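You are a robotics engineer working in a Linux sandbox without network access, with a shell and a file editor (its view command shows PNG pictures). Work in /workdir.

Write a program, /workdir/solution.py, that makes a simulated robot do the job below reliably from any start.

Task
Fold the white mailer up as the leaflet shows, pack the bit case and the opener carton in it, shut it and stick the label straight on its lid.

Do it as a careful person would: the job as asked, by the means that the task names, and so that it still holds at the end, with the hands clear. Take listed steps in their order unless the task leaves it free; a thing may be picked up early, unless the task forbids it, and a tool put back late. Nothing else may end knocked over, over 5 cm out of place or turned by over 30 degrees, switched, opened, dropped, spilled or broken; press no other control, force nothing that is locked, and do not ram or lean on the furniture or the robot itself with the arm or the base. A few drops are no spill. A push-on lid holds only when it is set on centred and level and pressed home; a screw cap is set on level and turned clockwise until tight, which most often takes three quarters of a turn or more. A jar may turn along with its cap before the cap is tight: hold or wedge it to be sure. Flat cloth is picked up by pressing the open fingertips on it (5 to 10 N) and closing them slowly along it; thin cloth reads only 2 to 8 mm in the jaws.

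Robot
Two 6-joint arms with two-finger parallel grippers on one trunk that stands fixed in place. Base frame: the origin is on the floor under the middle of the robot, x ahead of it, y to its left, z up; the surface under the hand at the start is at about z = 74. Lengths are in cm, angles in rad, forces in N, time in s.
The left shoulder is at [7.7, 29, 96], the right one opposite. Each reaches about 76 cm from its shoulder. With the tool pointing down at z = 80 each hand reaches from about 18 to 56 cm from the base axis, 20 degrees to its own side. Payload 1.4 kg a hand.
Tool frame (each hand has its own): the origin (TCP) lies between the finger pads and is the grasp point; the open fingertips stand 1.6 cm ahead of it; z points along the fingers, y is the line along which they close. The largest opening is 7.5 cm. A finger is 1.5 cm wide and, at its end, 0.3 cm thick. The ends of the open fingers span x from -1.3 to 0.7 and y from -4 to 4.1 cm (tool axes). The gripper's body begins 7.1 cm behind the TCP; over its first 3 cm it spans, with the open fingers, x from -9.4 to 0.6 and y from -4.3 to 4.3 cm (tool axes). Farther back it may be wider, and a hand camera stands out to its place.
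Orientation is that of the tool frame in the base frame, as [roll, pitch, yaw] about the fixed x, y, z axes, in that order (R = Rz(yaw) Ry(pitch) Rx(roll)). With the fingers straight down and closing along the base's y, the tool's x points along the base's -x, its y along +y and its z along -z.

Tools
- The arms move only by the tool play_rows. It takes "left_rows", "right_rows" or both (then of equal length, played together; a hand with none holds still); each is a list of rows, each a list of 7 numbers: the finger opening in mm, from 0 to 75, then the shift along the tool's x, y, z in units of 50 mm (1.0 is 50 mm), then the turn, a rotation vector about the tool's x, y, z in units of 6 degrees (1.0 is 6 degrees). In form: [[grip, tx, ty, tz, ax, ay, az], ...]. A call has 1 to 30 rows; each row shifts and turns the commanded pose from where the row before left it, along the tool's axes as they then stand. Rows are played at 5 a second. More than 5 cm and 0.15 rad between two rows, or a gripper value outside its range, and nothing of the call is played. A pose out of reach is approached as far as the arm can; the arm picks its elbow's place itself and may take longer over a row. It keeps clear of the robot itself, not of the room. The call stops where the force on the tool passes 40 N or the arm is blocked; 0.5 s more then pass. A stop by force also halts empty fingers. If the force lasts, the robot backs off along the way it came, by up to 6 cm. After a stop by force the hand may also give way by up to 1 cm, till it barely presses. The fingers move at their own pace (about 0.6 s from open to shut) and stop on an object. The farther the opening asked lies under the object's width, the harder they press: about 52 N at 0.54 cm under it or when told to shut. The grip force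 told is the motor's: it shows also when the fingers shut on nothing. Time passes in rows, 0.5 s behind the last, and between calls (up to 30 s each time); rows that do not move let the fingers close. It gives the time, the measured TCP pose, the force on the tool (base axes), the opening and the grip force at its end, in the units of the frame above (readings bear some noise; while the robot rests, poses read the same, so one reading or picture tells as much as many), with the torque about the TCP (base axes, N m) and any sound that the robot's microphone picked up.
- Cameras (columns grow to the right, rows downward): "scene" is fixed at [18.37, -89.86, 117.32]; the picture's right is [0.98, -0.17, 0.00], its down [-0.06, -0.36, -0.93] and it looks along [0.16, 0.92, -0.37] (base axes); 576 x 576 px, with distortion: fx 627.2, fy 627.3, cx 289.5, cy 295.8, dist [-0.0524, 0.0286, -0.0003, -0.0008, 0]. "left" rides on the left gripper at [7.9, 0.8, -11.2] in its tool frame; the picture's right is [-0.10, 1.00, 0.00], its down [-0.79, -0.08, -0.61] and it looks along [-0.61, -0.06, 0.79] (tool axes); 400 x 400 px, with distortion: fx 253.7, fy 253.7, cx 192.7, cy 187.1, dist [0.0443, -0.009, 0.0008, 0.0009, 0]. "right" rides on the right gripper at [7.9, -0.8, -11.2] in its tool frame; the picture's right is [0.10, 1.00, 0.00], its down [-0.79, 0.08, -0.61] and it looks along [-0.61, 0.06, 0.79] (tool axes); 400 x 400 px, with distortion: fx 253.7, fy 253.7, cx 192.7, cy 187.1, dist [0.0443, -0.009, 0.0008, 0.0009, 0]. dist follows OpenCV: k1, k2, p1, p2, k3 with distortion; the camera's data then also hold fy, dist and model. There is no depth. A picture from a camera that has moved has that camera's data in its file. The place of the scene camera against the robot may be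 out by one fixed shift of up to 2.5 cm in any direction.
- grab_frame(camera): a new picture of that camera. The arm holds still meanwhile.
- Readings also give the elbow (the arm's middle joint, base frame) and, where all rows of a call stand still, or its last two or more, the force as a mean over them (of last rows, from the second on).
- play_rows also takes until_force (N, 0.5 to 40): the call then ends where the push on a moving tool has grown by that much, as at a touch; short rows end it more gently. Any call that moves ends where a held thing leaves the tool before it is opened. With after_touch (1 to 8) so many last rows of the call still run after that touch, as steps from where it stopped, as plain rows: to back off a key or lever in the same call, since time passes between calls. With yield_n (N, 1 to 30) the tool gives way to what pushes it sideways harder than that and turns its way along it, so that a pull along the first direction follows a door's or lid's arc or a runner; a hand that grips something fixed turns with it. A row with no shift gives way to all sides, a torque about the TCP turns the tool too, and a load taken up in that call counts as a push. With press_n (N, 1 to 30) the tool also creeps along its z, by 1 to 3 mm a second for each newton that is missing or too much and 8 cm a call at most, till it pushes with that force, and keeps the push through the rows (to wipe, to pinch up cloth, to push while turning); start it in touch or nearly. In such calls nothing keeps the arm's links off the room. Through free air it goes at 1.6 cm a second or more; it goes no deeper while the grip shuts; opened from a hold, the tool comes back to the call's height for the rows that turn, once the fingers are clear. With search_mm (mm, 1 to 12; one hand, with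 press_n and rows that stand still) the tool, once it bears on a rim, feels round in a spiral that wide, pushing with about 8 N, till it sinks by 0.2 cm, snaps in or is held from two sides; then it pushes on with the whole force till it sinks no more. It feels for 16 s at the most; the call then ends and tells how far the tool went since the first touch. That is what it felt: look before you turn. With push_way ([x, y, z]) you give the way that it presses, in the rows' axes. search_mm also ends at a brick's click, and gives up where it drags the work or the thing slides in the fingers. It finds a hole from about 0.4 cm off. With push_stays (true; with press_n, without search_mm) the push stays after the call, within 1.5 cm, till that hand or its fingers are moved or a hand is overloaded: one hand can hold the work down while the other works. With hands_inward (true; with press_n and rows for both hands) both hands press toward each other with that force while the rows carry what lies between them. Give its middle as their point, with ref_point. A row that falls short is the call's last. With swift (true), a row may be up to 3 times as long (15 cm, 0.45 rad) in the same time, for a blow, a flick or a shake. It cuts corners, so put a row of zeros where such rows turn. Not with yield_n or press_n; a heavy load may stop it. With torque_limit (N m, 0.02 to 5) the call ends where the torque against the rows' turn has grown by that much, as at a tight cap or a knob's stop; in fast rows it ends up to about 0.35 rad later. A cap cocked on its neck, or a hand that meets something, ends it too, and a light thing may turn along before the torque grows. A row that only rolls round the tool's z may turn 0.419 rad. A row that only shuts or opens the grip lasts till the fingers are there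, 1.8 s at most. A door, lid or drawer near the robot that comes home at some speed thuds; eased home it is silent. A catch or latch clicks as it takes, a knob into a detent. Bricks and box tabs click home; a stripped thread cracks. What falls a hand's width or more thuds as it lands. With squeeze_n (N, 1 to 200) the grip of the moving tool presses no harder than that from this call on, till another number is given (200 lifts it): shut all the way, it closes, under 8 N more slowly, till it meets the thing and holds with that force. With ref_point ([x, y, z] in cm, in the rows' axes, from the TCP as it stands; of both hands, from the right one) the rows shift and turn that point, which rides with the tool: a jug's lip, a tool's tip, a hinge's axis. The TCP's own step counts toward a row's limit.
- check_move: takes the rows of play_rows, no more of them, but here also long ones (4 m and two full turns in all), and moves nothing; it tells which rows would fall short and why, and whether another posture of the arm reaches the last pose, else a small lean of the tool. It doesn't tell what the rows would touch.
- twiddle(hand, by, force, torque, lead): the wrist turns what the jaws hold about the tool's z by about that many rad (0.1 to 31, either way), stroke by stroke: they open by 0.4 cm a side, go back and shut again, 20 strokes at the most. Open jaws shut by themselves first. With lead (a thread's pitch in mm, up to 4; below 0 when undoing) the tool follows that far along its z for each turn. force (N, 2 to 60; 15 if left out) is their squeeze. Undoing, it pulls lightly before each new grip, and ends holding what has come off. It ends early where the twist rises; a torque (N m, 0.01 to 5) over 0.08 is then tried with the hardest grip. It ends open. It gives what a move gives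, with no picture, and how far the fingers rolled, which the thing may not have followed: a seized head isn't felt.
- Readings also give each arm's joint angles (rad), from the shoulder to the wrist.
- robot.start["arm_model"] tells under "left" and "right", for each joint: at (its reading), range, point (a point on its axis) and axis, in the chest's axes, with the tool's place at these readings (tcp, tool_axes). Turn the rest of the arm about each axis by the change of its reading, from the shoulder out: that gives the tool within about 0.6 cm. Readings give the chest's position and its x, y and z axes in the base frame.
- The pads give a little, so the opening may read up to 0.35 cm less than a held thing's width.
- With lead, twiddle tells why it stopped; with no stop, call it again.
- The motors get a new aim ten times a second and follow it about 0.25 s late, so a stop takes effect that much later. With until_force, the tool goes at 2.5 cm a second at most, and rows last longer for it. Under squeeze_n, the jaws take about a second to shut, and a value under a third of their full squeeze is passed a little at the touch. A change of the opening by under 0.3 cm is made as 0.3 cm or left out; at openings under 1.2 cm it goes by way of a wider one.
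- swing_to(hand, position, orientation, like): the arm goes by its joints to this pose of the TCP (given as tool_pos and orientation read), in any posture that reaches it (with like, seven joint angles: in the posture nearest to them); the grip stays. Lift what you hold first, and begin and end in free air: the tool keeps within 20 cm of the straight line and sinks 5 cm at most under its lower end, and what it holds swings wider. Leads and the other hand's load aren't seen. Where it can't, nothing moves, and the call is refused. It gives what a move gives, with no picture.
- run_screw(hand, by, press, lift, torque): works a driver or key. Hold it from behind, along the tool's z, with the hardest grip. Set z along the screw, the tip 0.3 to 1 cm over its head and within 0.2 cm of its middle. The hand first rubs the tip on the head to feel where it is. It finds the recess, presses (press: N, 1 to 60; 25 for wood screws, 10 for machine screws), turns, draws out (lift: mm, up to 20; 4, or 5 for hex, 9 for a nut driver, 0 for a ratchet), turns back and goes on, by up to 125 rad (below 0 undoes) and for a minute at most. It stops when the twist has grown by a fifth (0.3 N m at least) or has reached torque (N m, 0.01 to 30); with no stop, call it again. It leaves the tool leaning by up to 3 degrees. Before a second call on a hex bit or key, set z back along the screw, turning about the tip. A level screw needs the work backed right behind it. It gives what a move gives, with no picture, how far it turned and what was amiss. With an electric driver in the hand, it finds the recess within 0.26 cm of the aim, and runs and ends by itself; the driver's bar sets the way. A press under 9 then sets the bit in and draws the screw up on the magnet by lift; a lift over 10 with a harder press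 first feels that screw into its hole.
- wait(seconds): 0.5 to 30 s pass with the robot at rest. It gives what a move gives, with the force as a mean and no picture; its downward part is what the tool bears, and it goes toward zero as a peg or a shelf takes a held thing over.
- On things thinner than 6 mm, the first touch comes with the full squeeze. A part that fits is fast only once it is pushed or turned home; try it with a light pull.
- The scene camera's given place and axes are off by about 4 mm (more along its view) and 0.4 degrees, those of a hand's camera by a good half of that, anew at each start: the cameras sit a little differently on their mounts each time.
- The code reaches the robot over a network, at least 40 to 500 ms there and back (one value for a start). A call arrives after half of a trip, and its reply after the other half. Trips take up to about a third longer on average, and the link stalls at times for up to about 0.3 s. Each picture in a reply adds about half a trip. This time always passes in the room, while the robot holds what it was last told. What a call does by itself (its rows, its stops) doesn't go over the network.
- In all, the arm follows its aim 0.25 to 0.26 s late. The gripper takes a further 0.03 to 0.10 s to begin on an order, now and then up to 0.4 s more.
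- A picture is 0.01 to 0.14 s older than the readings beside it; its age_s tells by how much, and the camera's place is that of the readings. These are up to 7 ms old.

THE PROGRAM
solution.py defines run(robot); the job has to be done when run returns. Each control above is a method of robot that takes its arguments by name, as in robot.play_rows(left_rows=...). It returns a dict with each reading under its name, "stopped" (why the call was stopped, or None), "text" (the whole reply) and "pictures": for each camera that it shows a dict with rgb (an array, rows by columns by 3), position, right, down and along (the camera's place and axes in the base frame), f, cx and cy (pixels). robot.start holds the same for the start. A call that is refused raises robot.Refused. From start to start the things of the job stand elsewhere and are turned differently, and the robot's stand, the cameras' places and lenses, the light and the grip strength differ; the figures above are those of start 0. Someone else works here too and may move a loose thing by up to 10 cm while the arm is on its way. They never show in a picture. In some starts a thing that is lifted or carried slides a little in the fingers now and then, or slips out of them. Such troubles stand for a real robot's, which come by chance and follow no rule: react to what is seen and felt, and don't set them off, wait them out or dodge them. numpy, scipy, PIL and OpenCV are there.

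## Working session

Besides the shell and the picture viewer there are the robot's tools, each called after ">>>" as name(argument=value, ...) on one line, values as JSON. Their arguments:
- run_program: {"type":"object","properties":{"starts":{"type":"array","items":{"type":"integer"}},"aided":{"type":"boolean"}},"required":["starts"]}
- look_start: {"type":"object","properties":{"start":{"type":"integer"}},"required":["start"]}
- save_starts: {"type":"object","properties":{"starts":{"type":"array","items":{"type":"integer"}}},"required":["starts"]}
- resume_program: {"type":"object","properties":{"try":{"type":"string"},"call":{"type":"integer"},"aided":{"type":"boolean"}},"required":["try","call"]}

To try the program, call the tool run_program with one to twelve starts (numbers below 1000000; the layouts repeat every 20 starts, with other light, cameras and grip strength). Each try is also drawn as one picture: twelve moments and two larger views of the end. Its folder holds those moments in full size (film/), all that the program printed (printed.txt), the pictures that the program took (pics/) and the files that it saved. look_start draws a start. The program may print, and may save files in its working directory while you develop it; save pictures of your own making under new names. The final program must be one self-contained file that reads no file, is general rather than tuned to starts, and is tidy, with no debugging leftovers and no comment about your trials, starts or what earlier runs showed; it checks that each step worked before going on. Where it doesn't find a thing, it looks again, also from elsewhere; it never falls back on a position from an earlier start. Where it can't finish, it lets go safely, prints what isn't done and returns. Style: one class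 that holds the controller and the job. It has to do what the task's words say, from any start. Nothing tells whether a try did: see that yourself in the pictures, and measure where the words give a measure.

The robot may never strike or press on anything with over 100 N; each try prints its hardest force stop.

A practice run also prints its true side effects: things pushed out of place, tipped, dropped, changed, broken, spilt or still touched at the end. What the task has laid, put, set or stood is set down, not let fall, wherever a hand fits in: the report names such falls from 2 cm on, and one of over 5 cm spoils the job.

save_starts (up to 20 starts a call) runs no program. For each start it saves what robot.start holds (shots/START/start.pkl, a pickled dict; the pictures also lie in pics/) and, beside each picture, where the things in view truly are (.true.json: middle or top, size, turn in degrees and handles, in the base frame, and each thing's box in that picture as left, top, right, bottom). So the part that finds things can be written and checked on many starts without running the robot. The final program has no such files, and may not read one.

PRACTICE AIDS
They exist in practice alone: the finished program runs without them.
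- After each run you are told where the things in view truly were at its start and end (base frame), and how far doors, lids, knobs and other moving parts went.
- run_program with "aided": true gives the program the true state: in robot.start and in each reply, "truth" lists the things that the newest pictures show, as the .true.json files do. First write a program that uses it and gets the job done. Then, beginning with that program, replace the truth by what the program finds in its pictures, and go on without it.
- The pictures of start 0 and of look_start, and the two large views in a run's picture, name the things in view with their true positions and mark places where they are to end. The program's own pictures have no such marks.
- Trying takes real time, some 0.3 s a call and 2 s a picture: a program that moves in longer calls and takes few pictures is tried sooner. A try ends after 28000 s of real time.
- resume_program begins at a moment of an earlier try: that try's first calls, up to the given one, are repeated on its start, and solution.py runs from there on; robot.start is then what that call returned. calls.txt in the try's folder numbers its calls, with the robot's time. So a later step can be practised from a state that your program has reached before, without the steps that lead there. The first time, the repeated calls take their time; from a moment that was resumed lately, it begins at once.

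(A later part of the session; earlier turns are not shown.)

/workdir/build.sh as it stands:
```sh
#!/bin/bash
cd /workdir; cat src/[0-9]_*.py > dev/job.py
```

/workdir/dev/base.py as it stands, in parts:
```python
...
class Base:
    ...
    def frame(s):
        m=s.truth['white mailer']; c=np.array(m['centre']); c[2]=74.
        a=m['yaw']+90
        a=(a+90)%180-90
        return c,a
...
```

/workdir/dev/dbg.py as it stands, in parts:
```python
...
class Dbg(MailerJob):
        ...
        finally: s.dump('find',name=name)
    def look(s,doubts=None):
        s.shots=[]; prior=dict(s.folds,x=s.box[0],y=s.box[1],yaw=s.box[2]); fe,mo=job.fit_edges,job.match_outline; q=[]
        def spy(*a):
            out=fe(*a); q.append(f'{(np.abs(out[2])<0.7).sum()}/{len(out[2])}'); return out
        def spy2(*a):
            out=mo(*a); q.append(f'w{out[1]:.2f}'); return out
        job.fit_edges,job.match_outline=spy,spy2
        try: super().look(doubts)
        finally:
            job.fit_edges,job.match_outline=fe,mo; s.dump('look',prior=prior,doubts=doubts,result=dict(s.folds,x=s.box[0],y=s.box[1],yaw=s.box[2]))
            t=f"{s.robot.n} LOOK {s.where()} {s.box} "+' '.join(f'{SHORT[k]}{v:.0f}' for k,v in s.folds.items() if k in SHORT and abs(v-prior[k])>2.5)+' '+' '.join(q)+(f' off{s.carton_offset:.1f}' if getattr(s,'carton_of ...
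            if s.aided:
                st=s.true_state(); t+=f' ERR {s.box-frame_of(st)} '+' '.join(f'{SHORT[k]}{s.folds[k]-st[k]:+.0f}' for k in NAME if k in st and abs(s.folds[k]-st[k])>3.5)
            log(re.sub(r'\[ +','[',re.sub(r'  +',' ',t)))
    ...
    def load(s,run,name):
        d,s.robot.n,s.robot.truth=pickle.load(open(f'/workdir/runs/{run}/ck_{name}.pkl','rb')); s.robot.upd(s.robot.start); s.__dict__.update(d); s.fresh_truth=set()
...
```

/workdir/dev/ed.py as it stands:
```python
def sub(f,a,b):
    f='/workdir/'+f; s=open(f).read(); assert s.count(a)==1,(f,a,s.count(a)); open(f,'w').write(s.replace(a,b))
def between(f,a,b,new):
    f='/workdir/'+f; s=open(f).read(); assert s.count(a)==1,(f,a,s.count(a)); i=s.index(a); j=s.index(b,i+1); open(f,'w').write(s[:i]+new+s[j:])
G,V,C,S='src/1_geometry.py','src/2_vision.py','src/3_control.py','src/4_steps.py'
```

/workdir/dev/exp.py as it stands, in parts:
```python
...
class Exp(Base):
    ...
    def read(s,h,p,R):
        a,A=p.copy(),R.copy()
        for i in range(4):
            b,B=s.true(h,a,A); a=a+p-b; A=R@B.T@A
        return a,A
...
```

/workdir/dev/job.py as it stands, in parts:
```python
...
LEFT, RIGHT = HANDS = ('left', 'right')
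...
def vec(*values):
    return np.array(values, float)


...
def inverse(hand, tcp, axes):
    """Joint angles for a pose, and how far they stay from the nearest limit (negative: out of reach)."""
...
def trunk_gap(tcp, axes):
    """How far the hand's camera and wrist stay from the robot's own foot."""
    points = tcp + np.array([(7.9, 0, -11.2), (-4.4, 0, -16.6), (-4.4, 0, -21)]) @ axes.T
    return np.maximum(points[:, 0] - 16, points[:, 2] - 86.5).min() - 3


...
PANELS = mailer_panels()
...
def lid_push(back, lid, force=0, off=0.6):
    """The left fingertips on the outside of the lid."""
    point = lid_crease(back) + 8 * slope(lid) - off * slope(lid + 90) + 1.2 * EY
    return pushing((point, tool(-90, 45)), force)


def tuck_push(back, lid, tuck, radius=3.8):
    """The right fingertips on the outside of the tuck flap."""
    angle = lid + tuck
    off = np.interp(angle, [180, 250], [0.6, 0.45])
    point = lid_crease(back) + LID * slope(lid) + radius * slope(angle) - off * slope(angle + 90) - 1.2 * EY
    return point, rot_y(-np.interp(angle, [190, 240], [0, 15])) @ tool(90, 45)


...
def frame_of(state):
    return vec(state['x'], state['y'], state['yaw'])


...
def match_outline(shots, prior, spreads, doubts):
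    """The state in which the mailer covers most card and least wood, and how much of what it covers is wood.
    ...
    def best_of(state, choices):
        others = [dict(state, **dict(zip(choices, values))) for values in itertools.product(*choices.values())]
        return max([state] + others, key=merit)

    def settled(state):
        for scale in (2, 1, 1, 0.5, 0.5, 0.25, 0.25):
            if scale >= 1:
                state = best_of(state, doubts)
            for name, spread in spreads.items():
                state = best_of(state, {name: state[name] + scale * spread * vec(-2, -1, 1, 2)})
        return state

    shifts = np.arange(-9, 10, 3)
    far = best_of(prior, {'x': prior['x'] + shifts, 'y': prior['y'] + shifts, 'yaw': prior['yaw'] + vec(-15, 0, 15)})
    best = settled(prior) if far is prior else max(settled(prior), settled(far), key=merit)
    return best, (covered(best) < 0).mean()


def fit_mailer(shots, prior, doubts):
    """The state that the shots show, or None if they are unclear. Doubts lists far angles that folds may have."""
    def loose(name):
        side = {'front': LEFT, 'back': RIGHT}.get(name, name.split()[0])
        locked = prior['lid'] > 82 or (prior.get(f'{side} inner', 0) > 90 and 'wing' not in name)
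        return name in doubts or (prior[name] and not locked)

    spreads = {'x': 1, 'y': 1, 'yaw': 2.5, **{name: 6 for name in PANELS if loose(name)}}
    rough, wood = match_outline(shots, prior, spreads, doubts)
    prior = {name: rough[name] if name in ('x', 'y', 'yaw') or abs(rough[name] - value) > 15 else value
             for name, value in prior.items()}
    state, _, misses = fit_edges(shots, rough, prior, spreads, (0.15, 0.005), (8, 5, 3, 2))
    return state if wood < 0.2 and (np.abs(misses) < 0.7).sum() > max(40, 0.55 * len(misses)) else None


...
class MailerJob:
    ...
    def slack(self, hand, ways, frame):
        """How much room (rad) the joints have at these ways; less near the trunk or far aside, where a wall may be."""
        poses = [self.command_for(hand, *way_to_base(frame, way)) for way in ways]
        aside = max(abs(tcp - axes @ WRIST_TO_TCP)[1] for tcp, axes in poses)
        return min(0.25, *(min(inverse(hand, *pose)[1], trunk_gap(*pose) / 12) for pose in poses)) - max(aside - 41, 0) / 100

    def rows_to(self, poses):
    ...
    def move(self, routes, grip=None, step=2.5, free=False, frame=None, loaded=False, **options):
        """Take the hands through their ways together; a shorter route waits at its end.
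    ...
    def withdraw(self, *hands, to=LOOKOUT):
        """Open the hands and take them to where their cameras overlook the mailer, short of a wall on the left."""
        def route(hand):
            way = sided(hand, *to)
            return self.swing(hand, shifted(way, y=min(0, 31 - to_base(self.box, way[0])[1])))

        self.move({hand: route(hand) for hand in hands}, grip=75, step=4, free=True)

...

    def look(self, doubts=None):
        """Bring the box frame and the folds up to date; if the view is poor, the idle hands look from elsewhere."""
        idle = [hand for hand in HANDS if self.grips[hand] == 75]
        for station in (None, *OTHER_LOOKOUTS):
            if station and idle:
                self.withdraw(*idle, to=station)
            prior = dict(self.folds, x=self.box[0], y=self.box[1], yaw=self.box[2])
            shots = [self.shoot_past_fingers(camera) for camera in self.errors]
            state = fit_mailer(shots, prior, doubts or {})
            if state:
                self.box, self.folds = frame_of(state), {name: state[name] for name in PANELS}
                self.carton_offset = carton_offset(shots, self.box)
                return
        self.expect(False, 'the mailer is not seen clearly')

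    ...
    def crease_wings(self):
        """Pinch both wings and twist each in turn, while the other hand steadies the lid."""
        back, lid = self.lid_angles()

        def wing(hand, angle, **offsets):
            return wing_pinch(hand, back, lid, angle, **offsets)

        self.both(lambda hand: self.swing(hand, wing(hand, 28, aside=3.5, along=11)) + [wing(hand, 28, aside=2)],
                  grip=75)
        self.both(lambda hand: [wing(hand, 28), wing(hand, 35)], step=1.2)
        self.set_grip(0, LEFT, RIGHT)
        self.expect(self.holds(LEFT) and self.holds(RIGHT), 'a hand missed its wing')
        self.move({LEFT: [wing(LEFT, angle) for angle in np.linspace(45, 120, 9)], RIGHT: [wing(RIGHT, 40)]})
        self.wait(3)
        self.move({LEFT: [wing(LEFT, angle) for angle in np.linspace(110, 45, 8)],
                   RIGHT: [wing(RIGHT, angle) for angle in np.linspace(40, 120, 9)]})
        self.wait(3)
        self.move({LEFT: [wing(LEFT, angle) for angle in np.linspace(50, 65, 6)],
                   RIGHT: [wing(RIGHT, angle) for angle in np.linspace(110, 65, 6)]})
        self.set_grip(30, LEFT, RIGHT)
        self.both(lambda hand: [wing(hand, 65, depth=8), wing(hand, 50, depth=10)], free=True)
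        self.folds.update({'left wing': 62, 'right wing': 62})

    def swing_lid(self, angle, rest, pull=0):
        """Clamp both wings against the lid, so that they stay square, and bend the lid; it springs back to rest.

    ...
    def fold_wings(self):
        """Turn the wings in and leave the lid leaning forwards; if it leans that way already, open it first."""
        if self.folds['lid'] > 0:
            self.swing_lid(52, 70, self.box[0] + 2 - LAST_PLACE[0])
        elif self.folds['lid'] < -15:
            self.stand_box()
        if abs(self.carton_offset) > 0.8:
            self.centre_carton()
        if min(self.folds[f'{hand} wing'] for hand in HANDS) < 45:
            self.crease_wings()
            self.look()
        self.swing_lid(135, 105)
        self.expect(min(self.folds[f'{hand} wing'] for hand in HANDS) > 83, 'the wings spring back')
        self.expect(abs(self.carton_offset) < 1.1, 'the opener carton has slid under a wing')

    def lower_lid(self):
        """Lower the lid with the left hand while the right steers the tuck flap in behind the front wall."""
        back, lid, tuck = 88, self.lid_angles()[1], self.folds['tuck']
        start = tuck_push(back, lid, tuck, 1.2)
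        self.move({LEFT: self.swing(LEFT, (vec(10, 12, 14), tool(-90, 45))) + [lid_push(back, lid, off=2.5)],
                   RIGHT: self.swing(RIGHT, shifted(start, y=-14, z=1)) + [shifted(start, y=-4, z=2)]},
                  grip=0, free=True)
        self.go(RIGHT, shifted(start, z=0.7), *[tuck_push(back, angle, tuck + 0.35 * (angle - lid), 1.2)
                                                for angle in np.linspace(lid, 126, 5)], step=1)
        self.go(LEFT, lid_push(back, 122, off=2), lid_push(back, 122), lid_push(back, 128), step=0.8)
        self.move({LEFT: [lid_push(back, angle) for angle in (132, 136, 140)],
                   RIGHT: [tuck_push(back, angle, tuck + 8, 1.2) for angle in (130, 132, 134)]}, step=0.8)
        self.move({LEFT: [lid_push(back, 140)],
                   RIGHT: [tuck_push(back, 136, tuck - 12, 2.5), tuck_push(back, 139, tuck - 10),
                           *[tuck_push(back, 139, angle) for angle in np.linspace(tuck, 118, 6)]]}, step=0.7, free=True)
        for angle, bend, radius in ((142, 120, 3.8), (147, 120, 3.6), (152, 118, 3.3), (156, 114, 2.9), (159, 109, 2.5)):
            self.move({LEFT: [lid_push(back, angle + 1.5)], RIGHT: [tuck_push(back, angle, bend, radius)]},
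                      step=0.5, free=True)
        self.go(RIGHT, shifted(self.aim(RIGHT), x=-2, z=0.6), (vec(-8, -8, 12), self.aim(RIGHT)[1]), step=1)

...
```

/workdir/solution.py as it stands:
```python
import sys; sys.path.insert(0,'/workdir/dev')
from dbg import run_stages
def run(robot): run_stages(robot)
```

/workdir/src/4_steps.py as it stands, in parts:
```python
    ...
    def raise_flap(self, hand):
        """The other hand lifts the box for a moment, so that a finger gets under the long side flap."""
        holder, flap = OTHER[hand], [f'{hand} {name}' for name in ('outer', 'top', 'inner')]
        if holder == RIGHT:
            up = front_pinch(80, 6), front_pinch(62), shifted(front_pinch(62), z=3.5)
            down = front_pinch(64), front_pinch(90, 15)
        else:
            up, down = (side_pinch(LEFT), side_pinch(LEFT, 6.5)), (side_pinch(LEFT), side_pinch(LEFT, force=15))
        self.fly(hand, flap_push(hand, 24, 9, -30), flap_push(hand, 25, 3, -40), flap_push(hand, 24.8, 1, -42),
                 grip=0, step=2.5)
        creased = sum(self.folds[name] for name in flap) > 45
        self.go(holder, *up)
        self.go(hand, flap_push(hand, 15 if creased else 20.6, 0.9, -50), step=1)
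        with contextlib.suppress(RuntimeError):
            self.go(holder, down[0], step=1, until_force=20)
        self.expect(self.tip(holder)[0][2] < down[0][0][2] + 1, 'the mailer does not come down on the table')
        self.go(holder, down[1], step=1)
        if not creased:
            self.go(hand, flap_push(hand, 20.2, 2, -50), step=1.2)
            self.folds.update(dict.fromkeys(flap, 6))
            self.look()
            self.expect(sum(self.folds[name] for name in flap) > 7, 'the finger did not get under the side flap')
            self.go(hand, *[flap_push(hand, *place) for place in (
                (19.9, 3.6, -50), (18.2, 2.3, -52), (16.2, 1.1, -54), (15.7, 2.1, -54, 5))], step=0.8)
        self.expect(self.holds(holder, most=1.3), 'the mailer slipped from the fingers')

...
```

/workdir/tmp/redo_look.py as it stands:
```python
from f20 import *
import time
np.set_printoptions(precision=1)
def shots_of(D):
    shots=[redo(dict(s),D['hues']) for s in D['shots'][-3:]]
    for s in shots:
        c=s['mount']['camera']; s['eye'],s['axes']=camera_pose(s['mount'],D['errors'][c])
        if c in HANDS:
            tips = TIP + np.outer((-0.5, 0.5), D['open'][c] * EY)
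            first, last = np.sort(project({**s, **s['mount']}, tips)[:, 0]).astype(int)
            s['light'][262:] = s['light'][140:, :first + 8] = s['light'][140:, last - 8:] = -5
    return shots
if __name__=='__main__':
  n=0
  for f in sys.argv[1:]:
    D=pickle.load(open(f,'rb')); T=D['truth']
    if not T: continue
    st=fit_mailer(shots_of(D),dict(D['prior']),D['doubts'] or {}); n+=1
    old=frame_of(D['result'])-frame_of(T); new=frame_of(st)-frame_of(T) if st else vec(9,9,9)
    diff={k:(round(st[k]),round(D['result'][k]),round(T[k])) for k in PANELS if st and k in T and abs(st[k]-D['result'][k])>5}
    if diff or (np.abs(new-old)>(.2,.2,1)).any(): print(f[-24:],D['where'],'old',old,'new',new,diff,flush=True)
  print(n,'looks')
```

```bash
cd /workdir/dev && python3 - <<'E'
from ed import *
sub(V,"""    shifts = np.arange(-9, 10, 3)
    far = best_of(prior, {'x': prior['x'] + shifts, 'y': prior['y'] + shifts, 'yaw': prior['yaw'] + vec(-15, 0, 15)})
""","""    jumps = {'x': np.arange(-9, 10, 3), 'y': np.arange(-9, 10, 3), 'yaw': vec(-15, 0, 15)}
    far = best_of(prior, {name: prior[name] + jumps[name] for name in jumps if name in spreads})
""")
sub(V,'''def fit_mailer(shots, prior, doubts):
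    """The state that the shots show, or None if they are unclear. Doubts lists far angles that folds may have."""''',
'''def fit_mailer(shots, prior, doubts, steady):
    """The state that the shots show, or None if they are unclear.

    Doubts lists far angles that folds may have. A steady mailer is known to be very near its prior frame.
    """''')
sub(V,"""    spreads = {'x': 1, 'y': 1, 'yaw': 2.5, **{name: 6 for name in PANELS if loose(name)}}
    rough, wood = match_outline(shots, prior, spreads, doubts)
""","""    folds = {name: 6 for name in PANELS if loose(name)}
    spreads = {'x': 1, 'y': 1, 'yaw': 2.5, **folds}
    rough, wood = match_outline(shots, prior, folds if steady else spreads, doubts)
""")
sub(C,"def look(self, doubts=None):","def look(self, doubts=None, steady=False):")
sub(C,"fit_mailer(shots, prior, doubts or {})","fit_mailer(shots, prior, doubts or {}, steady)")
sub(S,"""            self.folds.update(dict.fromkeys(flap, 6))
            self.look()
""","""            self.folds.update(dict.fromkeys(flap, 6))
            self.look(steady=True)
""")
E
cd /workdir && ./build.sh; cat tmp/f20.py | head -30
cat > tmp/rf1.py <<'E'
from redo_look import *
import glob
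rows=pickle.load(open('lk1.pkl','rb'))
for key,v in rows.items():
    if key[1]!='raise_flap': continue
    out=[]
    for f,_,_ in v:
        D=pickle.load(open(f,'rb')); T=D['truth']; hand=key[0]
        st=fit_mailer(shots_of(D),dict(D['prior']),{},True)
        fl=lambda s: sum(s[f'{hand} {n}'] for n in ('outer','top','inner'))
        if st is None: print(f[-26:],'NONE'); continue
        e=frame_of(st)-frame_of(T); o=frame_of(D['result'])-frame_of(T); out.append(np.r_[e,o,fl(st)-fl(T),fl(D['result'])-fl(T)])
        if (np.abs(e)>(.4,.5,1)).any() or fl(st)<10: print(f[-26:],'prior',frame_of(D['prior'])-frame_of(T),'new',e,'old',o,'flap new/old/true',round(fl(st)),round(fl(D['result'])),round(fl(T)))
    out=np.abs(out); print(key,'med',np.median(out,0),'max',out.max(0))
E
cd tmp && time python3 rf1.py
```

```text
import sys,pickle,glob
sys.path.insert(0,'/workdir/dev')
from job import *
np.set_printoptions(suppress=True,precision=2,linewidth=220)
def redo(shot,hues):
    hue,shot['green'],shot['light']=shades(shot['rgb']); shot['hue']=hue-np.median(hues[shot['mount']['camera']])
    table=(np.abs(shot['hue'])<0.12)&(shot['light']>np.log(35))
    for shade,usual in (('green',-0.2),('light',np.log(110))): shot[shade]-=np.median(shot[shade][table]) if table.sum()>500 else usual
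    return shot
if __name__=='__main__':
    f=sorted(glob.glob('/workdir/runs/123_start20/find_*.pkl'))[1]; d=pickle.load(open(f,'rb')); tiles=[]
    for sh in d['shots'][:4]:
        redo(sh,d['hues']); print(spot(sh,'opener carton'))
        m=np.dstack([(sh['green']<ORANGE)*255,np.clip(-sh['green']*500,0,255),np.zeros_like(sh['green'])]).astype(np.uint8)
        tiles.append(np.vstack([sh['rgb'],m]))
    cv2.imwrite('f20.png',np.hstack(tiles)[...,::-1])Traceback (most recent call last):
  File "/workdir/tmp/rf1.py", line 9, in <module>
    st=fit_mailer(shots_of(D),dict(D['prior']),{},True)
  File "/workdir/dev/job.py", line 758, in fit_mailer
    rough, wood = match_outline(shots, prior, folds if steady else spreads, doubts)
                  ~~~~~~~~~~~~~^^^^^^^^^^^^^^^^^^^^^^^^^^^^^^^^^^^^^^^^^^^^^^^^^^^^
  File "/workdir/dev/job.py", line 712, in match_outline
    views = [(shot, table_votes(shot) * min(depth / 22, 1) ** 3) for shot, depth in zip(shots, depths) if depth > 5]
                    ~~~~~~~~~~~^^^^^^
  File "/workdir/dev/job.py", line 699, in table_votes
    table = (ground[..., 0] > shot['table front']) & (ground[..., 0] < 57) & (np.abs(ground[..., 1]) < 48)
                              ~~~~^^^^^^^^^^^^^^^
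KeyError: 'table front'

real	0m0.651s
user	0m0.797s
sys	0m0.052s
```

```bash
cd /workdir/tmp && sed -i "s/    for s in shots:\n        c=/X/; s/        c=s\['mount'\]\['camera'\]; s\['eye'\]/        s.setdefault('table front',21); c=s['mount']['camera']; s['eye']/" redo_look.py && sed -i "s/D\['doubts'\] or {}); n+=1/D['doubts'] or {},D['where'].startswith('raise_flap')); n+=1/" redo_look.py && time python3 rf1.py
```

```text
('left', 'raise_flap', np.int64(2)) med [0.1 0.1 0.2 0.1 0.1 0.3 1.7 1.6] max [ 0.3  0.4  0.7  0.4  5.2  0.9  4.5 30.2]
s/126_start44/look_259.pkl prior [-0.1 -0.6  0.1] new [-0.2 -0.7 -0.2] old [-0.2 -0.5  0.2] flap new/old/true 20 17 18
s/126_start72/look_261.pkl prior [-0.  -0.4 -0.1] new [-0.1 -1.  -0.1] old [-0.1 -1.2 -0. ] flap new/old/true 20 20 20
s/126_start77/look_286.pkl prior [-0.2 -0.3  0.8] new [-0.1 -0.5  0.4] old [-0.1 -0.5  0.4] flap new/old/true 17 17 19
s/128_start53/look_291.pkl prior [-0.1 -0.3  0.2] new [ 0.2  0.5 -0.4] old [ 0.2 -0.1 -0.3] flap new/old/true 17 17 21
s/128_start77/look_295.pkl prior [-0.2 -0.5  0.5] new [-0.1 -0.5  0.1] old [-0.1 -0.2  0.1] flap new/old/true 17 17 19
/130_start113/look_294.pkl prior [ 0.2 -0.2  0.5] new [0.2 0.6 0. ] old [0.2 0.6 0. ] flap new/old/true 16 16 20
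('right', 'raise_flap', np.int64(3)) med [0.1 0.3 0.1 0.1 0.3 0.2 2.1 2.1] max [0.3 1.  0.7 0.2 1.2 0.8 5.8 4.7]
real	0m21.970s
user	0m21.491s
sys	0m0.656s
```

```bash
cd /workdir/dev && python3 - <<'E'
from ed import *
sub(S,"""            self.crease_wings()
            self.look()
""","""            self.crease_wings()
""")
sub(S,"""        self.folds.update({'left wing': 62, 'right wing': 62})
""","""        self.folds.update({'left wing': 62, 'right wing': 62})
        self.withdraw(*HANDS)
        self.look()
""")
sub(C,"""        return min(0.25, *(min(inverse(hand, *pose)[1], trunk_gap(*pose) / 12) for pose in poses)) - max(aside - 41, 0) / 100
""","""        room = min(min(inverse(hand, *pose)[1], trunk_gap(*pose) / 12) for pose in poses)
        return min(room, 0.25) - max(aside - 41, 0) / 100
""")
sub(S,"""        self.move({LEFT: [lid_push(back, 140)],
                   RIGHT: [tuck_push(back, 136, tuck - 12, 2.5), tuck_push(back, 139, tuck - 10),
                           *[tuck_push(back, 139, angle) for angle in np.linspace(tuck, 118, 6)]]}, step=0.7, free=True)
        for angle, bend, radius in ((142, 120, 3.8), (147, 120, 3.6), (152, 118, 3.3), (156, 114, 2.9), (159, 109, 2.5)):
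""","""        self.move({LEFT: [lid_push(back, 140)],
                   RIGHT: [tuck_push(back, 136, tuck - 12, 2.5), tuck_push(back, 139, tuck - 10),
                           *[tuck_push(back, 139, angle) for angle in np.linspace(tuck, 118, 6)]]}, step=0.7, free=True)
        for angle, bend, radius in ((142, 120, 3.8), (147, 120, 3.6), (152, 118, 3.3),
                                    (156, 114, 2.9), (159, 109, 2.5)):
""")
E
cd /workdir && ./build.sh && awk 'length>120{print FILENAME": "FNR": "length}' src/*.py; sed -i "s/    def look(s,doubts=None):/    def look(s,doubts=None,steady=False):/; s/try: super().look(doubts)/try: super().look(doubts,steady)/" dev/dbg.py; cat build.sh
python3 - <<'E'
import ast,re,collections
src=open('/workdir/dev/job.py').read(); t=ast.parse(src)
names=[n.name for n in ast.walk(t) if isinstance(n,(ast.FunctionDef,ast.ClassDef))]
for n in t.body:
    if isinstance(n,ast.Assign):
        for x in n.targets:
            names+=[y.id for y in ast.walk(x) if isinstance(y,ast.Name)]
for n in sorted(set(names)):
    if len(re.findall(r'\b'+n+r'\b',src))<2: print('unused',n)
# unused args / locals
for f in ast.walk(t):
    if isinstance(f,ast.FunctionDef):
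        loads={n.id for n in ast.walk(f) if isinstance(n,ast.Name) and isinstance(n.ctx,ast.Load)}
        stores={n.id for n in ast.walk(f) if isinstance(n,ast.Name) and isinstance(n.ctx,ast.Store)}|{a.arg for a in f.args.args}
        for s in stores-loads-{'_','self'}: print(f.name,'unused',s)
E
```

```text
#!/bin/bash
cd /workdir; cat src/[0-9]_*.py > dev/job.py
unused __init__
```

```bash
cd /workdir && cp solution.py dev/stub.py && cp dev/job.py solution.py && python3 -c "import solution" && wc solution.py && df -h /workdir | tail -1
```

```text
 1958 12068 99759 solution.py
/dev/vda        252G   12G   70G  15% /
```

>>> run_program(starts=[200,201,202,203,204,205,206,207,208,209,210,211])

```text
start 200: the program ran to its end; ended at 960 s after 518 calls; force stops 0; side effects: none; picture: runs/131_start200/film.png
truly, at the start (base frame, cm): white mailer middle [29.2, -3.4, 74.1], turned -81.0 degrees; bit case middle [27.1, 31.7, 74.9], turned 56.0 degrees; white mailer inside top [29.6, -3.3, 74.3], turned -81.0 degrees; opener carton middle [38.4, 27.7, 74.9], turned 87.0 degrees; label middle [36.3, -43.3, 81.5], turned -115.0 degrees; white mailer right outer wall middle [31.0, -15.8, 74.1], turned to -0.0 degrees (shut 90.0, open 0.0); white mailer right back ear middle [39.2, -13.4, 74.1], turned to 0.0 degrees (shut 90.0, open 0.0); white mailer right wall top middle [31.6, -19.2, 74.1], turned to 0.0 degrees (shut 90.0, open 0.0); white mailer left inner wall middle [26.3, 15.8, 74.1], turned to 0.0 degrees (shut 90.0, open 0.0); white mailer left back ear middle [35.8, 9.1, 74.1], turned to 0.0 degrees (shut 90.0, open 0.0); white mailer back wall middle [37.6, -2.1, 74.1], turned to -0.0 degrees (shut 90.0, open 0.0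); white mailer left wall top middle [26.8, 12.4, 74.1], turned to 0.0 degrees (shut 90.0, open 0.0); white mailer right front ear middle [22.6, -15.9, 74.1], turned to -0.0 degrees (shut 90.0, open 0.0); white mailer right inner wall middle [32.1, -22.6, 74.1], turned to 0.0 degrees (shut 90.0, open 0.0); white mailer left outer wall middle [27.3, 9.0, 74.1], turned to -0.0 degrees (shut 90.0, open 0.0); white mailer front wall middle [20.8, -4.7, 74.1], turned to 0.0 degrees (shut 90.0, open 0.0)
truly, at the end (base frame, cm): white mailer middle [39.0, 10.6, 74.1], turned -74.0 degrees; label middle [39.4, 8.8, 80.4], turned -74.0 degrees; white mailer left wall top middle [36.5, 19.3, 80.5], turned to 78.1 degrees (shut 90.0, open 0.0); white mailer right wall top middle [41.5, 2.0, 80.5], turned to 79.6 degrees (shut 90.0, open 0.0); white mailer left outer wall middle [36.4, 19.6, 77.3], turned to 89.7 degrees (shut 90.0, open 0.0); white mailer right outer wall middle [41.6, 1.7, 77.3], turned to 89.6 degrees (shut 90.0, open 0.0); white mailer left inner wall middle [36.6, 18.9, 77.5], turned to 101.1 degrees (shut 90.0, open 0.0); white mailer right inner wall middle [41.4, 2.3, 77.5], turned to 99.6 degrees (shut 90.0, open 0.0); white mailer right lid wing middle [41.5, 2.8, 77.9], turned to 89.3 degrees (shut 90.0, open 0.0); white mailer lid middle [39.1, 10.7, 80.2], turned to 92.2 degrees (shut 90.0, open 0.0); white mailer tuck flap middle [34.1, 9.2, 77.2], turned to 87.3 degrees (shut 90.0, open 0.0); white mailer front wall middle [33.8, 9.1, 77.3], turned to 88.9 degrees (shut 90.0, open 0.0); white mailer back wall middle [44.2, 12.1, 77.3], turned to 90.4 degrees (shut 90.0, open 0.0); white mailer leaflet middle [69.3, -0.8, 87.3], turned -84.0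 degrees; label feeder middle [40.2, -45.1, 77.7], turned -115.0 degrees
truly, parts that move: white mailer right outer wall turns from 90 (shut) to 0 (open) degrees: -0 at the start, -0 to 90.4 on the way, 89.6 at the end; white mailer right back ear turns from 90 (shut) to 0 (open) degrees: 0 at the start, -76.6 to 150.6 on the way, 89.5 at the end; white mailer right wall top turns from 90 (shut) to 0 (open) degrees: 0 at the start, 0 to 89.3 on the way, 79.6 at the end; white mailer left inner wall turns from 90 (shut) to 0 (open) degrees: 0 at the start, 0 to 120 on the way, 101.1 at the end; white mailer left back ear turns from 90 (shut) to 0 (open) degrees: 0 at the start, -76.6 to 149.5 on the way, 89.5 at the end; white mailer back wall turns from 90 (shut) to 0 (open) degrees: -0 at the start, -0 to 162.4 on the way, 90.4 at the end; white mailer left wall top turns from 90 (shut) to 0 (open) degrees: 0 at the start, 0 to 80.9 on the way, 78.1 at the end; white mailer right front ear turns from 90 (shut) to 0 (open) degrees: -0 at the start, -71 to 141.6 on the way, 89.5 at the end

start 201: the program ran to its end; ended at 540 s after 401 calls; force stops 0; side effects: none; picture: runs/131_start201/film.png
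truly, at the start (base frame, cm): white mailer middle [26.1, -4.1, 74.1], turned -115.0 degrees; bit case middle [33.3, 34.1, 74.9], turned 139.0 degrees; white mailer inside top [26.4, -4.3, 74.3], turned -115.0 degrees; opener carton middle [43.6, 26.9, 74.9], turned 86.0 degrees; label middle [39.2, -40.0, 81.5], turned -74.0 degrees; white mailer back wall middle [33.8, -7.8, 74.1], turned to -0.0 degrees (shut 90.0, open 0.0); white mailer right back ear middle [28.8, -18.0, 74.1], turned to 0.0 degrees (shut 90.0, open 0.0); white mailer lid middle [41.4, -11.4, 74.1], turned to -0.0 degrees (shut 90.0, open 0.0); white mailer right lid wing middle [36.8, -20.9, 74.1], turned to 0.0 degrees (shut 90.0, open 0.0); white mailer left wall top middle [32.9, 10.3, 74.1], turned to 0.0 degrees (shut 90.0, open 0.0); white mailer right outer wall middle [20.7, -15.4, 74.1], turned to -0.0 degrees (shut 90.0, open 0.0); white mailer left outer wall middle [31.4, 7.2, 74.1], turned to -0.0 degrees (shut 90.0, open 0.0); white mailer left inner wall middle [34.4, 13.4, 74.1], turned to 0.0 degrees (shut 90.0, open 0.0); white mailer left front ear middle [23.3, 9.8, 74.1], turned to -0.0 degrees (shut 90.0, open 0.0); white mailer left back ear middle [38.5, 2.6, 74.1], turned to 0.0 degrees (shut 90.0, open 0.0); white mailer right wall top middle [19.2, -18.5, 74.1], turned to 0.0 degrees (shut 90.0, open 0.0)
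truly, at the end (base frame, cm): white mailer middle [45.7, 0.5, 74.2], turned -78.0 degrees; bit case middle [33.7, 39.4, 74.9], turned 179.0 degrees; white mailer inside top [46.1, 0.6, 74.3], turned -78.0 degrees; opener carton middle [50.5, 35.1, 74.9], turned 0.0 degrees; label middle [39.2, -40.0, 81.5], turned -74.0 degrees; white mailer right front ear middle [41.2, -12.1, 76.6], turned to 1.1 degrees (shut 90.0, open 0.0); white mailer right wall top middle [49.2, -15.1, 74.2], turned to 0.3 degrees (shut 90.0, open 0.0); white mailer right inner wall middle [49.9, -18.4, 74.2], turned to 0.2 degrees (shut 90.0, open 0.0); white mailer right outer wall middle [48.4, -11.7, 74.1], turned to -0.0 degrees (shut 90.0, open 0.0); white mailer right lid wing middle [57.1, -7.7, 84.7], turned to 0.0 degrees (shut 90.0, open 0.0); white mailer right back ear middle [55.1, -8.6, 76.9], turned to -34.7 degrees (shut 90.0, open 0.0); white mailer front wall middle [38.7, -1.1, 76.7], turned to 53.9 degrees (shut 90.0, open 0.0); white mailer left lid wing middle [52.2, 12.7, 85.0], turned to 11.0 degrees (shut 90.0, open 0.0); white mailer back wall middle [51.5, 1.8, 77.3], turned to 81.1 degrees (shut 90.0, open 0.0); white mailer lid middle [54.8, 2.5, 84.7], turned to -25.0 degrees (shut 90.0, open 0.0); label feeder middle [43.4, -38.8, 77.7], turned -74.0 degrees
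truly, parts that move: white mailer back wall turns from 90 (shut) to 0 (open) degrees: -0 at the start, -0 to 162.4 on the way, 81.1 at the end; white mailer right back ear turns from 90 (shut) to 0 (open) degrees: 0 at the start, -76.4 to 0 on the way, -34.7 at the end; white mailer lid turns from 90 (shut) to 0 (open) degrees: -0 at the start, -53.9 to 21.6 on the way, -25 at the end; white mailer right lid wing turns from 90 (shut) to 0 (open) degrees: 0 at the start, 0 to 0 on the way, 0 at the end; white mailer left wall top turns from 90 (shut) to 0 (open) degrees: 0 at the start, 0 to 0.1 on the way, 0.1 at the end; white mailer right outer wall turns from 90 (shut) to 0 (open) degrees: -0 at the start, -0 to 1.8 on the way, -0 at the end; white mailer left outer wall turns from 90 (shut) to 0 (open) degrees: -0 at the start, -0 to 2.3 on the way, 0.4 at the end; white mailer left inner wall turns from 90 (shut) to 0 (open) degrees: 0 at the start, 0 to 0 on the way, -0 at the end
Trying to fold the left side: the finger did not get under the side flap.
Trying to fold the left side: a move was stopped (out of reach).
Trying to fold the left side: a move was stopped (out of reach).
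Trying to fold the left side: a move was stopped (out of reach).
Trying to fold the left side: a move was stopped (out of reach).
Trying to fold the left side: a move was stopped (out of reach).
Not done: fold the left side, fold the right side, crease the tuck flap, pack the bit case, pack the opener carton, fold the wings, shut the lid, peel the label, lay the label on the lid, rub the label down.

start 202: the program ran to its end; ended at 818 s after 519 calls; force stops 0; side effects: none; picture: runs/131_start202/film.png
truly, at the start (base frame, cm): white mailer middle [30.3, -7.4, 74.1], turned -85.0 degrees; bit case middle [33.3, 30.1, 74.9], turned -5.0 degrees; white mailer inside top [30.7, -7.3, 74.3], turned -85.0 degrees; opener carton middle [50.4, 23.4, 74.9], turned 141.0 degrees; label middle [44.4, -43.2, 81.5], turned -68.0 degrees; white mailer right outer wall middle [31.4, -19.8, 74.1], turned to -0.0 degrees (shut 90.0, open 0.0); white mailer front wall middle [21.9, -8.1, 74.1], turned to 0.0 degrees (shut 90.0, open 0.0); white mailer back wall middle [38.9, -6.6, 74.1], turned to -0.0 degrees (shut 90.0, open 0.0); white mailer right front ear middle [22.9, -19.4, 74.1], turned to -0.0 degrees (shut 90.0, open 0.0); white mailer right back ear middle [39.7, -18.0, 74.1], turned to 0.0 degrees (shut 90.0, open 0.0); white mailer right wall top middle [31.7, -23.3, 74.1], turned to 0.0 degrees (shut 90.0, open 0.0); white mailer left wall top middle [29.0, 8.6, 74.1], turned to 0.0 degrees (shut 90.0, open 0.0); white mailer left outer wall middle [29.3, 5.1, 74.1], turned to -0.0 degrees (shut 90.0, open 0.0); white mailer left inner wall middle [28.7, 12.0, 74.1], turned to 0.0 degrees (shut 90.0, open 0.0); white mailer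 left front ear middle [21.0, 3.3, 74.1], turned to -0.0 degrees (shut 90.0, open 0.0); white mailer right inner wall middle [32.0, -26.7, 74.1], turned to 0.0 degrees (shut 90.0, open 0.0)
truly, at the end (base frame, cm): white mailer middle [38.4, 9.8, 74.1], turned -76.0 degrees; label middle [38.8, 7.7, 80.4], turned -77.0 degrees; white mailer left wall top middle [36.3, 18.6, 80.5], turned to 77.9 degrees (shut 90.0, open 0.0); white mailer right wall top middle [40.5, 1.1, 80.5], turned to 80.1 degrees (shut 90.0, open 0.0); white mailer left outer wall middle [36.2, 18.9, 77.3], turned to 89.7 degrees (shut 90.0, open 0.0); white mailer left inner wall middle [36.4, 18.2, 77.5], turned to 101.3 degrees (shut 90.0, open 0.0); white mailer right outer wall middle [40.6, 0.8, 77.3], turned to 89.6 degrees (shut 90.0, open 0.0); white mailer left lid wing middle [36.8, 17.5, 77.9], turned to 99.3 degrees (shut 90.0, open 0.0); white mailer right front ear middle [37.5, 0.4, 77.2], turned to 89.5 degrees (shut 90.0, open 0.0); white mailer right inner wall middle [40.4, 1.4, 77.5], turned to 99.1 degrees (shut 90.0, open 0.0); white mailer right lid wing middle [40.6, 1.9, 77.9], turned to 90.1 degrees (shut 90.0, open 0.0); white mailer lid middle [38.5, 9.9, 80.2], turned to 92.3 degrees (shut 90.0, open 0.0); white mailer tuck flap middle [33.5, 8.7, 77.2], turned to 87.2 degrees (shut 90.0, open 0.0); white mailer front wall middle [33.1, 8.6, 77.3], turned to 88.4 degrees (shut 90.0, open 0.0); white mailer back wall middle [43.7, 11.1, 77.3], turned to 90.2 degrees (shut 90.0, open 0.0); label feeder middle [48.4, -41.6, 77.7], turned -68.0 degrees
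truly, parts that move: white mailer right outer wall turns from 90 (shut) to 0 (open) degrees: -0 at the start, -0 to 90.4 on the way, 89.6 at the end; white mailer front wall turns from 90 (shut) to 0 (open) degrees: 0 at the start, 0 to 157.1 on the way, 88.4 at the end; white mailer back wall turns from 90 (shut) to 0 (open) degrees: -0 at the start, -0 to 162.5 on the way, 90.2 at the end; white mailer right front ear turns from 90 (shut) to 0 (open) degrees: -0 at the start, -65.2 to 144.5 on the way, 89.5 at the end; white mailer right back ear turns from 90 (shut) to 0 (open) degrees: 0 at the start, -77.2 to 146.2 on the way, 89.5 at the end; white mailer right wall top turns from 90 (shut) to 0 (open) degrees: 0 at the start, 0 to 89.2 on the way, 80.1 at the end; white mailer left wall top turns from 90 (shut) to 0 (open) degrees: 0 at the start, 0 to 80.3 on the way, 77.9 at the end; white mailer left outer wall turns from 90 (shut) to 0 (open) degrees: -0 at the start, -0 to 90.4 on the way, 89.7 at the end
Trying to make room: the bit case has moved.

start 203: the program ran to its end; ended at 713 s after 472 calls; force stops 0; side effects: none; picture: runs/131_start203/film.png
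truly, at the start (base frame, cm): white mailer middle [36.9, -8.0, 74.1], turned -98.0 degrees; bit case middle [37.9, 34.3, 74.9], turned -5.0 degrees; white mailer inside top [37.3, -8.1, 74.3], turned -98.0 degrees; opener carton middle [52.6, 39.3, 74.9], turned 30.0 degrees; label middle [49.9, -32.7, 81.5], turned -69.0 degrees; white mailer front wall middle [28.5, -6.9, 74.1], turned to 0.0 degrees (shut 90.0, open 0.0); white mailer left inner wall middle [39.5, 11.2, 74.1], turned to 0.0 degrees (shut 90.0, open 0.0); white mailer right front ear middle [27.1, -18.2, 74.1], turned to -0.0 degrees (shut 90.0, open 0.0); white mailer right outer wall middle [35.3, -20.4, 74.1], turned to -0.0 degrees (shut 90.0, open 0.0); white mailer left wall top middle [39.0, 7.8, 74.1], turned to 0.0 degrees (shut 90.0, open 0.0); white mailer back wall middle [45.4, -9.1, 74.1], turned to -0.0 degrees (shut 90.0, open 0.0); white mailer right wall top middle [34.8, -23.9, 74.1], turned to 0.0 degrees (shut 90.0, open 0.0); white mailer left front ear middle [30.1, 4.4, 74.1], turned to -0.0 degrees (shut 90.0, open 0.0); white mailer right back ear middle [43.7, -20.4, 74.1], turned to 0.0 degrees (shut 90.0, open 0.0); white mailer left outer wall middle [38.5, 4.4, 74.1], turned to -0.0 degrees (shut 90.0, open 0.0); white mailer right inner wall middle [34.4, -27.3, 74.1], turned to 0.0 degrees (shut 90.0, open 0.0)
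truly, at the end (base frame, cm): white mailer middle [39.6, 7.5, 74.1], turned -84.0 degrees; label middle [39.6, 5.9, 80.4], turned -84.0 degrees; white mailer right wall top middle [40.6, -1.5, 80.5], turned to 79.8 degrees (shut 90.0, open 0.0); white mailer left wall top middle [38.6, 16.5, 80.5], turned to 78.2 degrees (shut 90.0, open 0.0); white mailer right outer wall middle [40.6, -1.8, 77.3], turned to 89.6 degrees (shut 90.0, open 0.0); white mailer left outer wall middle [38.5, 16.8, 77.3], turned to 89.7 degrees (shut 90.0, open 0.0); white mailer right front ear middle [37.5, -1.8, 77.2], turned to 89.5 degrees (shut 90.0, open 0.0); white mailer right inner wall middle [40.5, -1.1, 77.5], turned to 99.5 degrees (shut 90.0, open 0.0); white mailer left inner wall middle [38.6, 16.1, 77.5], turned to 101.0 degrees (shut 90.0, open 0.0); white mailer left lid wing middle [38.9, 15.6, 77.9], turned to 91.4 degrees (shut 90.0, open 0.0); white mailer right lid wing middle [40.7, -0.3, 77.9], turned to 97.5 degrees (shut 90.0, open 0.0); white mailer lid middle [39.7, 7.5, 80.2], turned to 92.7 degrees (shut 90.0, open 0.0); label feeder middle [53.9, -31.1, 77.7], turned -69.0 degrees; white mailer tuck flap middle [34.5, 6.9, 77.2], turned to 86.7 degrees (shut 90.0, open 0.0); white mailer front wall middle [34.1, 6.9, 77.3], turned to 88.5 degrees (shut 90.0, open 0.0); white mailer back wall middle [44.9, 8.1, 77.3], turned to 89.8 degrees (shut 90.0, open 0.0)
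truly, parts that move: white mailer front wall turns from 90 (shut) to 0 (open) degrees: 0 at the start, -0.2 to 157.6 on the way, 88.5 at the end; white mailer left inner wall turns from 90 (shut) to 0 (open) degrees: 0 at the start, 0 to 118.5 on the way, 101 at the end; white mailer right front ear turns from 90 (shut) to 0 (open) degrees: -0 at the start, -66.7 to 147 on the way, 89.5 at the end; white mailer right outer wall turns from 90 (shut) to 0 (open) degrees: -0 at the start, -0 to 90.4 on the way, 89.6 at the end; white mailer left wall top turns from 90 (shut) to 0 (open) degrees: 0 at the start, 0 to 80.4 on the way, 78.2 at the end; white mailer back wall turns from 90 (shut) to 0 (open) degrees: -0 at the start, -0 to 161.8 on the way, 89.8 at the end; white mailer right wall top turns from 90 (shut) to 0 (open) degrees: 0 at the start, 0 to 89.2 on the way, 79.8 at the end; white mailer left front ear turns from 90 (shut) to 0 (open) degrees: -0 at the start, -66.7 to 142.8 on the way, 89.5 at the end
Trying to pack the opener carton: the opener carton has moved.

start 204: the program ran to its end; ended at 845 s after 472 calls; force stops 0; side effects: none; picture: runs/131_start204/film.png
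truly, at the start (base frame, cm): white mailer middle [34.7, 0.9, 74.1], turned -105.0 degrees; bit case middle [33.6, 46.7, 74.9], turned 90.0 degrees; white mailer inside top [35.1, 0.8, 74.3], turned -105.0 degrees; opener carton middle [45.9, 47.5, 74.9], turned 102.0 degrees; label middle [46.3, -30.7, 81.5], turned -61.0 degrees; white mailer front wall middle [26.5, 3.1, 74.1], turned to 0.0 degrees (shut 90.0, open 0.0); white mailer right front ear middle [23.6, -7.9, 74.1], turned to -0.0 degrees (shut 90.0, open 0.0); white mailer right outer wall middle [31.5, -11.1, 74.1], turned to -0.0 degrees (shut 90.0, open 0.0); white mailer right wall top middle [30.6, -14.5, 74.1], turned to 0.0 degrees (shut 90.0, open 0.0); white mailer left front ear middle [29.5, 14.1, 74.1], turned to -0.0 degrees (shut 90.0, open 0.0); white mailer back wall middle [43.0, -1.3, 74.1], turned to -0.0 degrees (shut 90.0, open 0.0); white mailer right inner wall middle [29.7, -17.8, 74.1], turned to 0.0 degrees (shut 90.0, open 0.0); white mailer right back ear middle [39.9, -12.2, 74.1], turned to 0.0 degrees (shut 90.0, open 0.0); white mailer left outer wall middle [38.0, 13.0, 74.1], turned to -0.0 degrees (shut 90.0, open 0.0); white mailer left inner wall middle [39.8, 19.7, 74.1], turned to 0.0 degrees (shut 90.0, open 0.0); white mailer left wall top middle [38.9, 16.4, 74.1], turned to 0.0 degrees (shut 90.0, open 0.0)
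truly, at the end (base frame, cm): white mailer middle [38.7, 10.0, 74.1], turned -81.0 degrees; label middle [38.8, 8.2, 80.4], turned -82.0 degrees; white mailer right wall top middle [40.2, 1.1, 80.5], turned to 79.7 degrees (shut 90.0, open 0.0); white mailer left wall top middle [37.2, 18.8, 80.5], turned to 78.2 degrees (shut 90.0, open 0.0); white mailer right outer wall middle [40.2, 0.7, 77.3], turned to 89.6 degrees (shut 90.0, open 0.0); white mailer right inner wall middle [40.1, 1.4, 77.5], turned to 99.6 degrees (shut 90.0, open 0.0); white mailer left outer wall middle [37.2, 19.2, 77.3], turned to 89.7 degrees (shut 90.0, open 0.0); white mailer right lid wing middle [40.1, 2.1, 77.9], turned to 95.1 degrees (shut 90.0, open 0.0); white mailer left inner wall middle [37.3, 18.5, 77.5], turned to 101.0 degrees (shut 90.0, open 0.0); label feeder middle [50.0, -28.6, 77.7], turned -61.0 degrees; white mailer lid middle [38.7, 10.0, 80.2], turned to 91.3 degrees (shut 90.0, open 0.0); white mailer tuck flap middle [33.6, 9.1, 77.2], turned to 88.2 degrees (shut 90.0, open 0.0); white mailer front wall middle [33.3, 9.1, 77.3], turned to 89.2 degrees (shut 90.0, open 0.0); white mailer back wall middle [44.0, 10.8, 77.3], turned to 91.2 degrees (shut 90.0, open 0.0); white mailer leaflet middle [74.2, 19.3, 87.3], turned -86.0 degrees
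truly, parts that move: white mailer front wall turns from 90 (shut) to 0 (open) degrees: 0 at the start, 0 to 158.9 on the way, 89.2 at the end; white mailer right front ear turns from 90 (shut) to 0 (open) degrees: -0 at the start, -71.2 to 146.9 on the way, 89.5 at the end; white mailer right outer wall turns from 90 (shut) to 0 (open) degrees: -0 at the start, -0 to 90.4 on the way, 89.6 at the end; white mailer right wall top turns from 90 (shut) to 0 (open) degrees: 0 at the start, 0 to 89.3 on the way, 79.7 at the end; white mailer left front ear turns from 90 (shut) to 0 (open) degrees: -0 at the start, -71.2 to 137.4 on the way, 89.5 at the end; white mailer back wall turns from 90 (shut) to 0 (open) degrees: -0 at the start, -0 to 159.3 on the way, 91.2 at the end; white mailer right inner wall turns from 90 (shut) to 0 (open) degrees: 0 at the start, 0 to 117.8 on the way, 99.6 at the end; white mailer right back ear turns from 90 (shut) to 0 (open) degrees: 0 at the start, -66.3 to 148.2 on the way, 89.5 at the end

start 205: the program ran to its end; ended at 741 s after 460 calls; force stops 0; side effects: none; picture: runs/131_start205/film.png
truly, at the start (base frame, cm): white mailer middle [28.5, -4.8, 74.1], turned -89.0 degrees; bit case middle [30.5, 33.0, 74.9], turned 9.0 degrees; white mailer inside top [28.9, -4.8, 74.3], turned -89.0 degrees; opener carton middle [42.2, 26.2, 74.9], turned 65.0 degrees; label middle [39.0, -30.0, 81.5], turned -103.0 degrees; white mailer back wall middle [37.1, -4.6, 74.1], turned to -0.0 degrees (shut 90.0, open 0.0); white mailer right back ear middle [37.1, -16.0, 74.1], turned to 0.0 degrees (shut 90.0, open 0.0); white mailer left inner wall middle [28.2, 14.6, 74.1], turned to 0.0 degrees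 (shut 90.0, open 0.0); white mailer right outer wall middle [28.7, -17.3, 74.1], turned to -0.0 degrees (shut 90.0, open 0.0); white mailer left wall top middle [28.3, 11.2, 74.1], turned to 0.0 degrees (shut 90.0, open 0.0); white mailer right wall top middle [28.8, -20.8, 74.1], turned to 0.0 degrees (shut 90.0, open 0.0); white mailer front wall middle [20.0, -4.9, 74.1], turned to 0.0 degrees (shut 90.0, open 0.0); white mailer right front ear middle [20.3, -16.3, 74.1], turned to -0.0 degrees (shut 90.0, open 0.0); white mailer left back ear middle [36.8, 6.7, 74.1], turned to 0.0 degrees (shut 90.0, open 0.0); white mailer left outer wall middle [28.3, 7.7, 74.1], turned to -0.0 degrees (shut 90.0, open 0.0); white mailer lid middle [45.5, -4.5, 74.1], turned to -0.0 degrees (shut 90.0, open 0.0)
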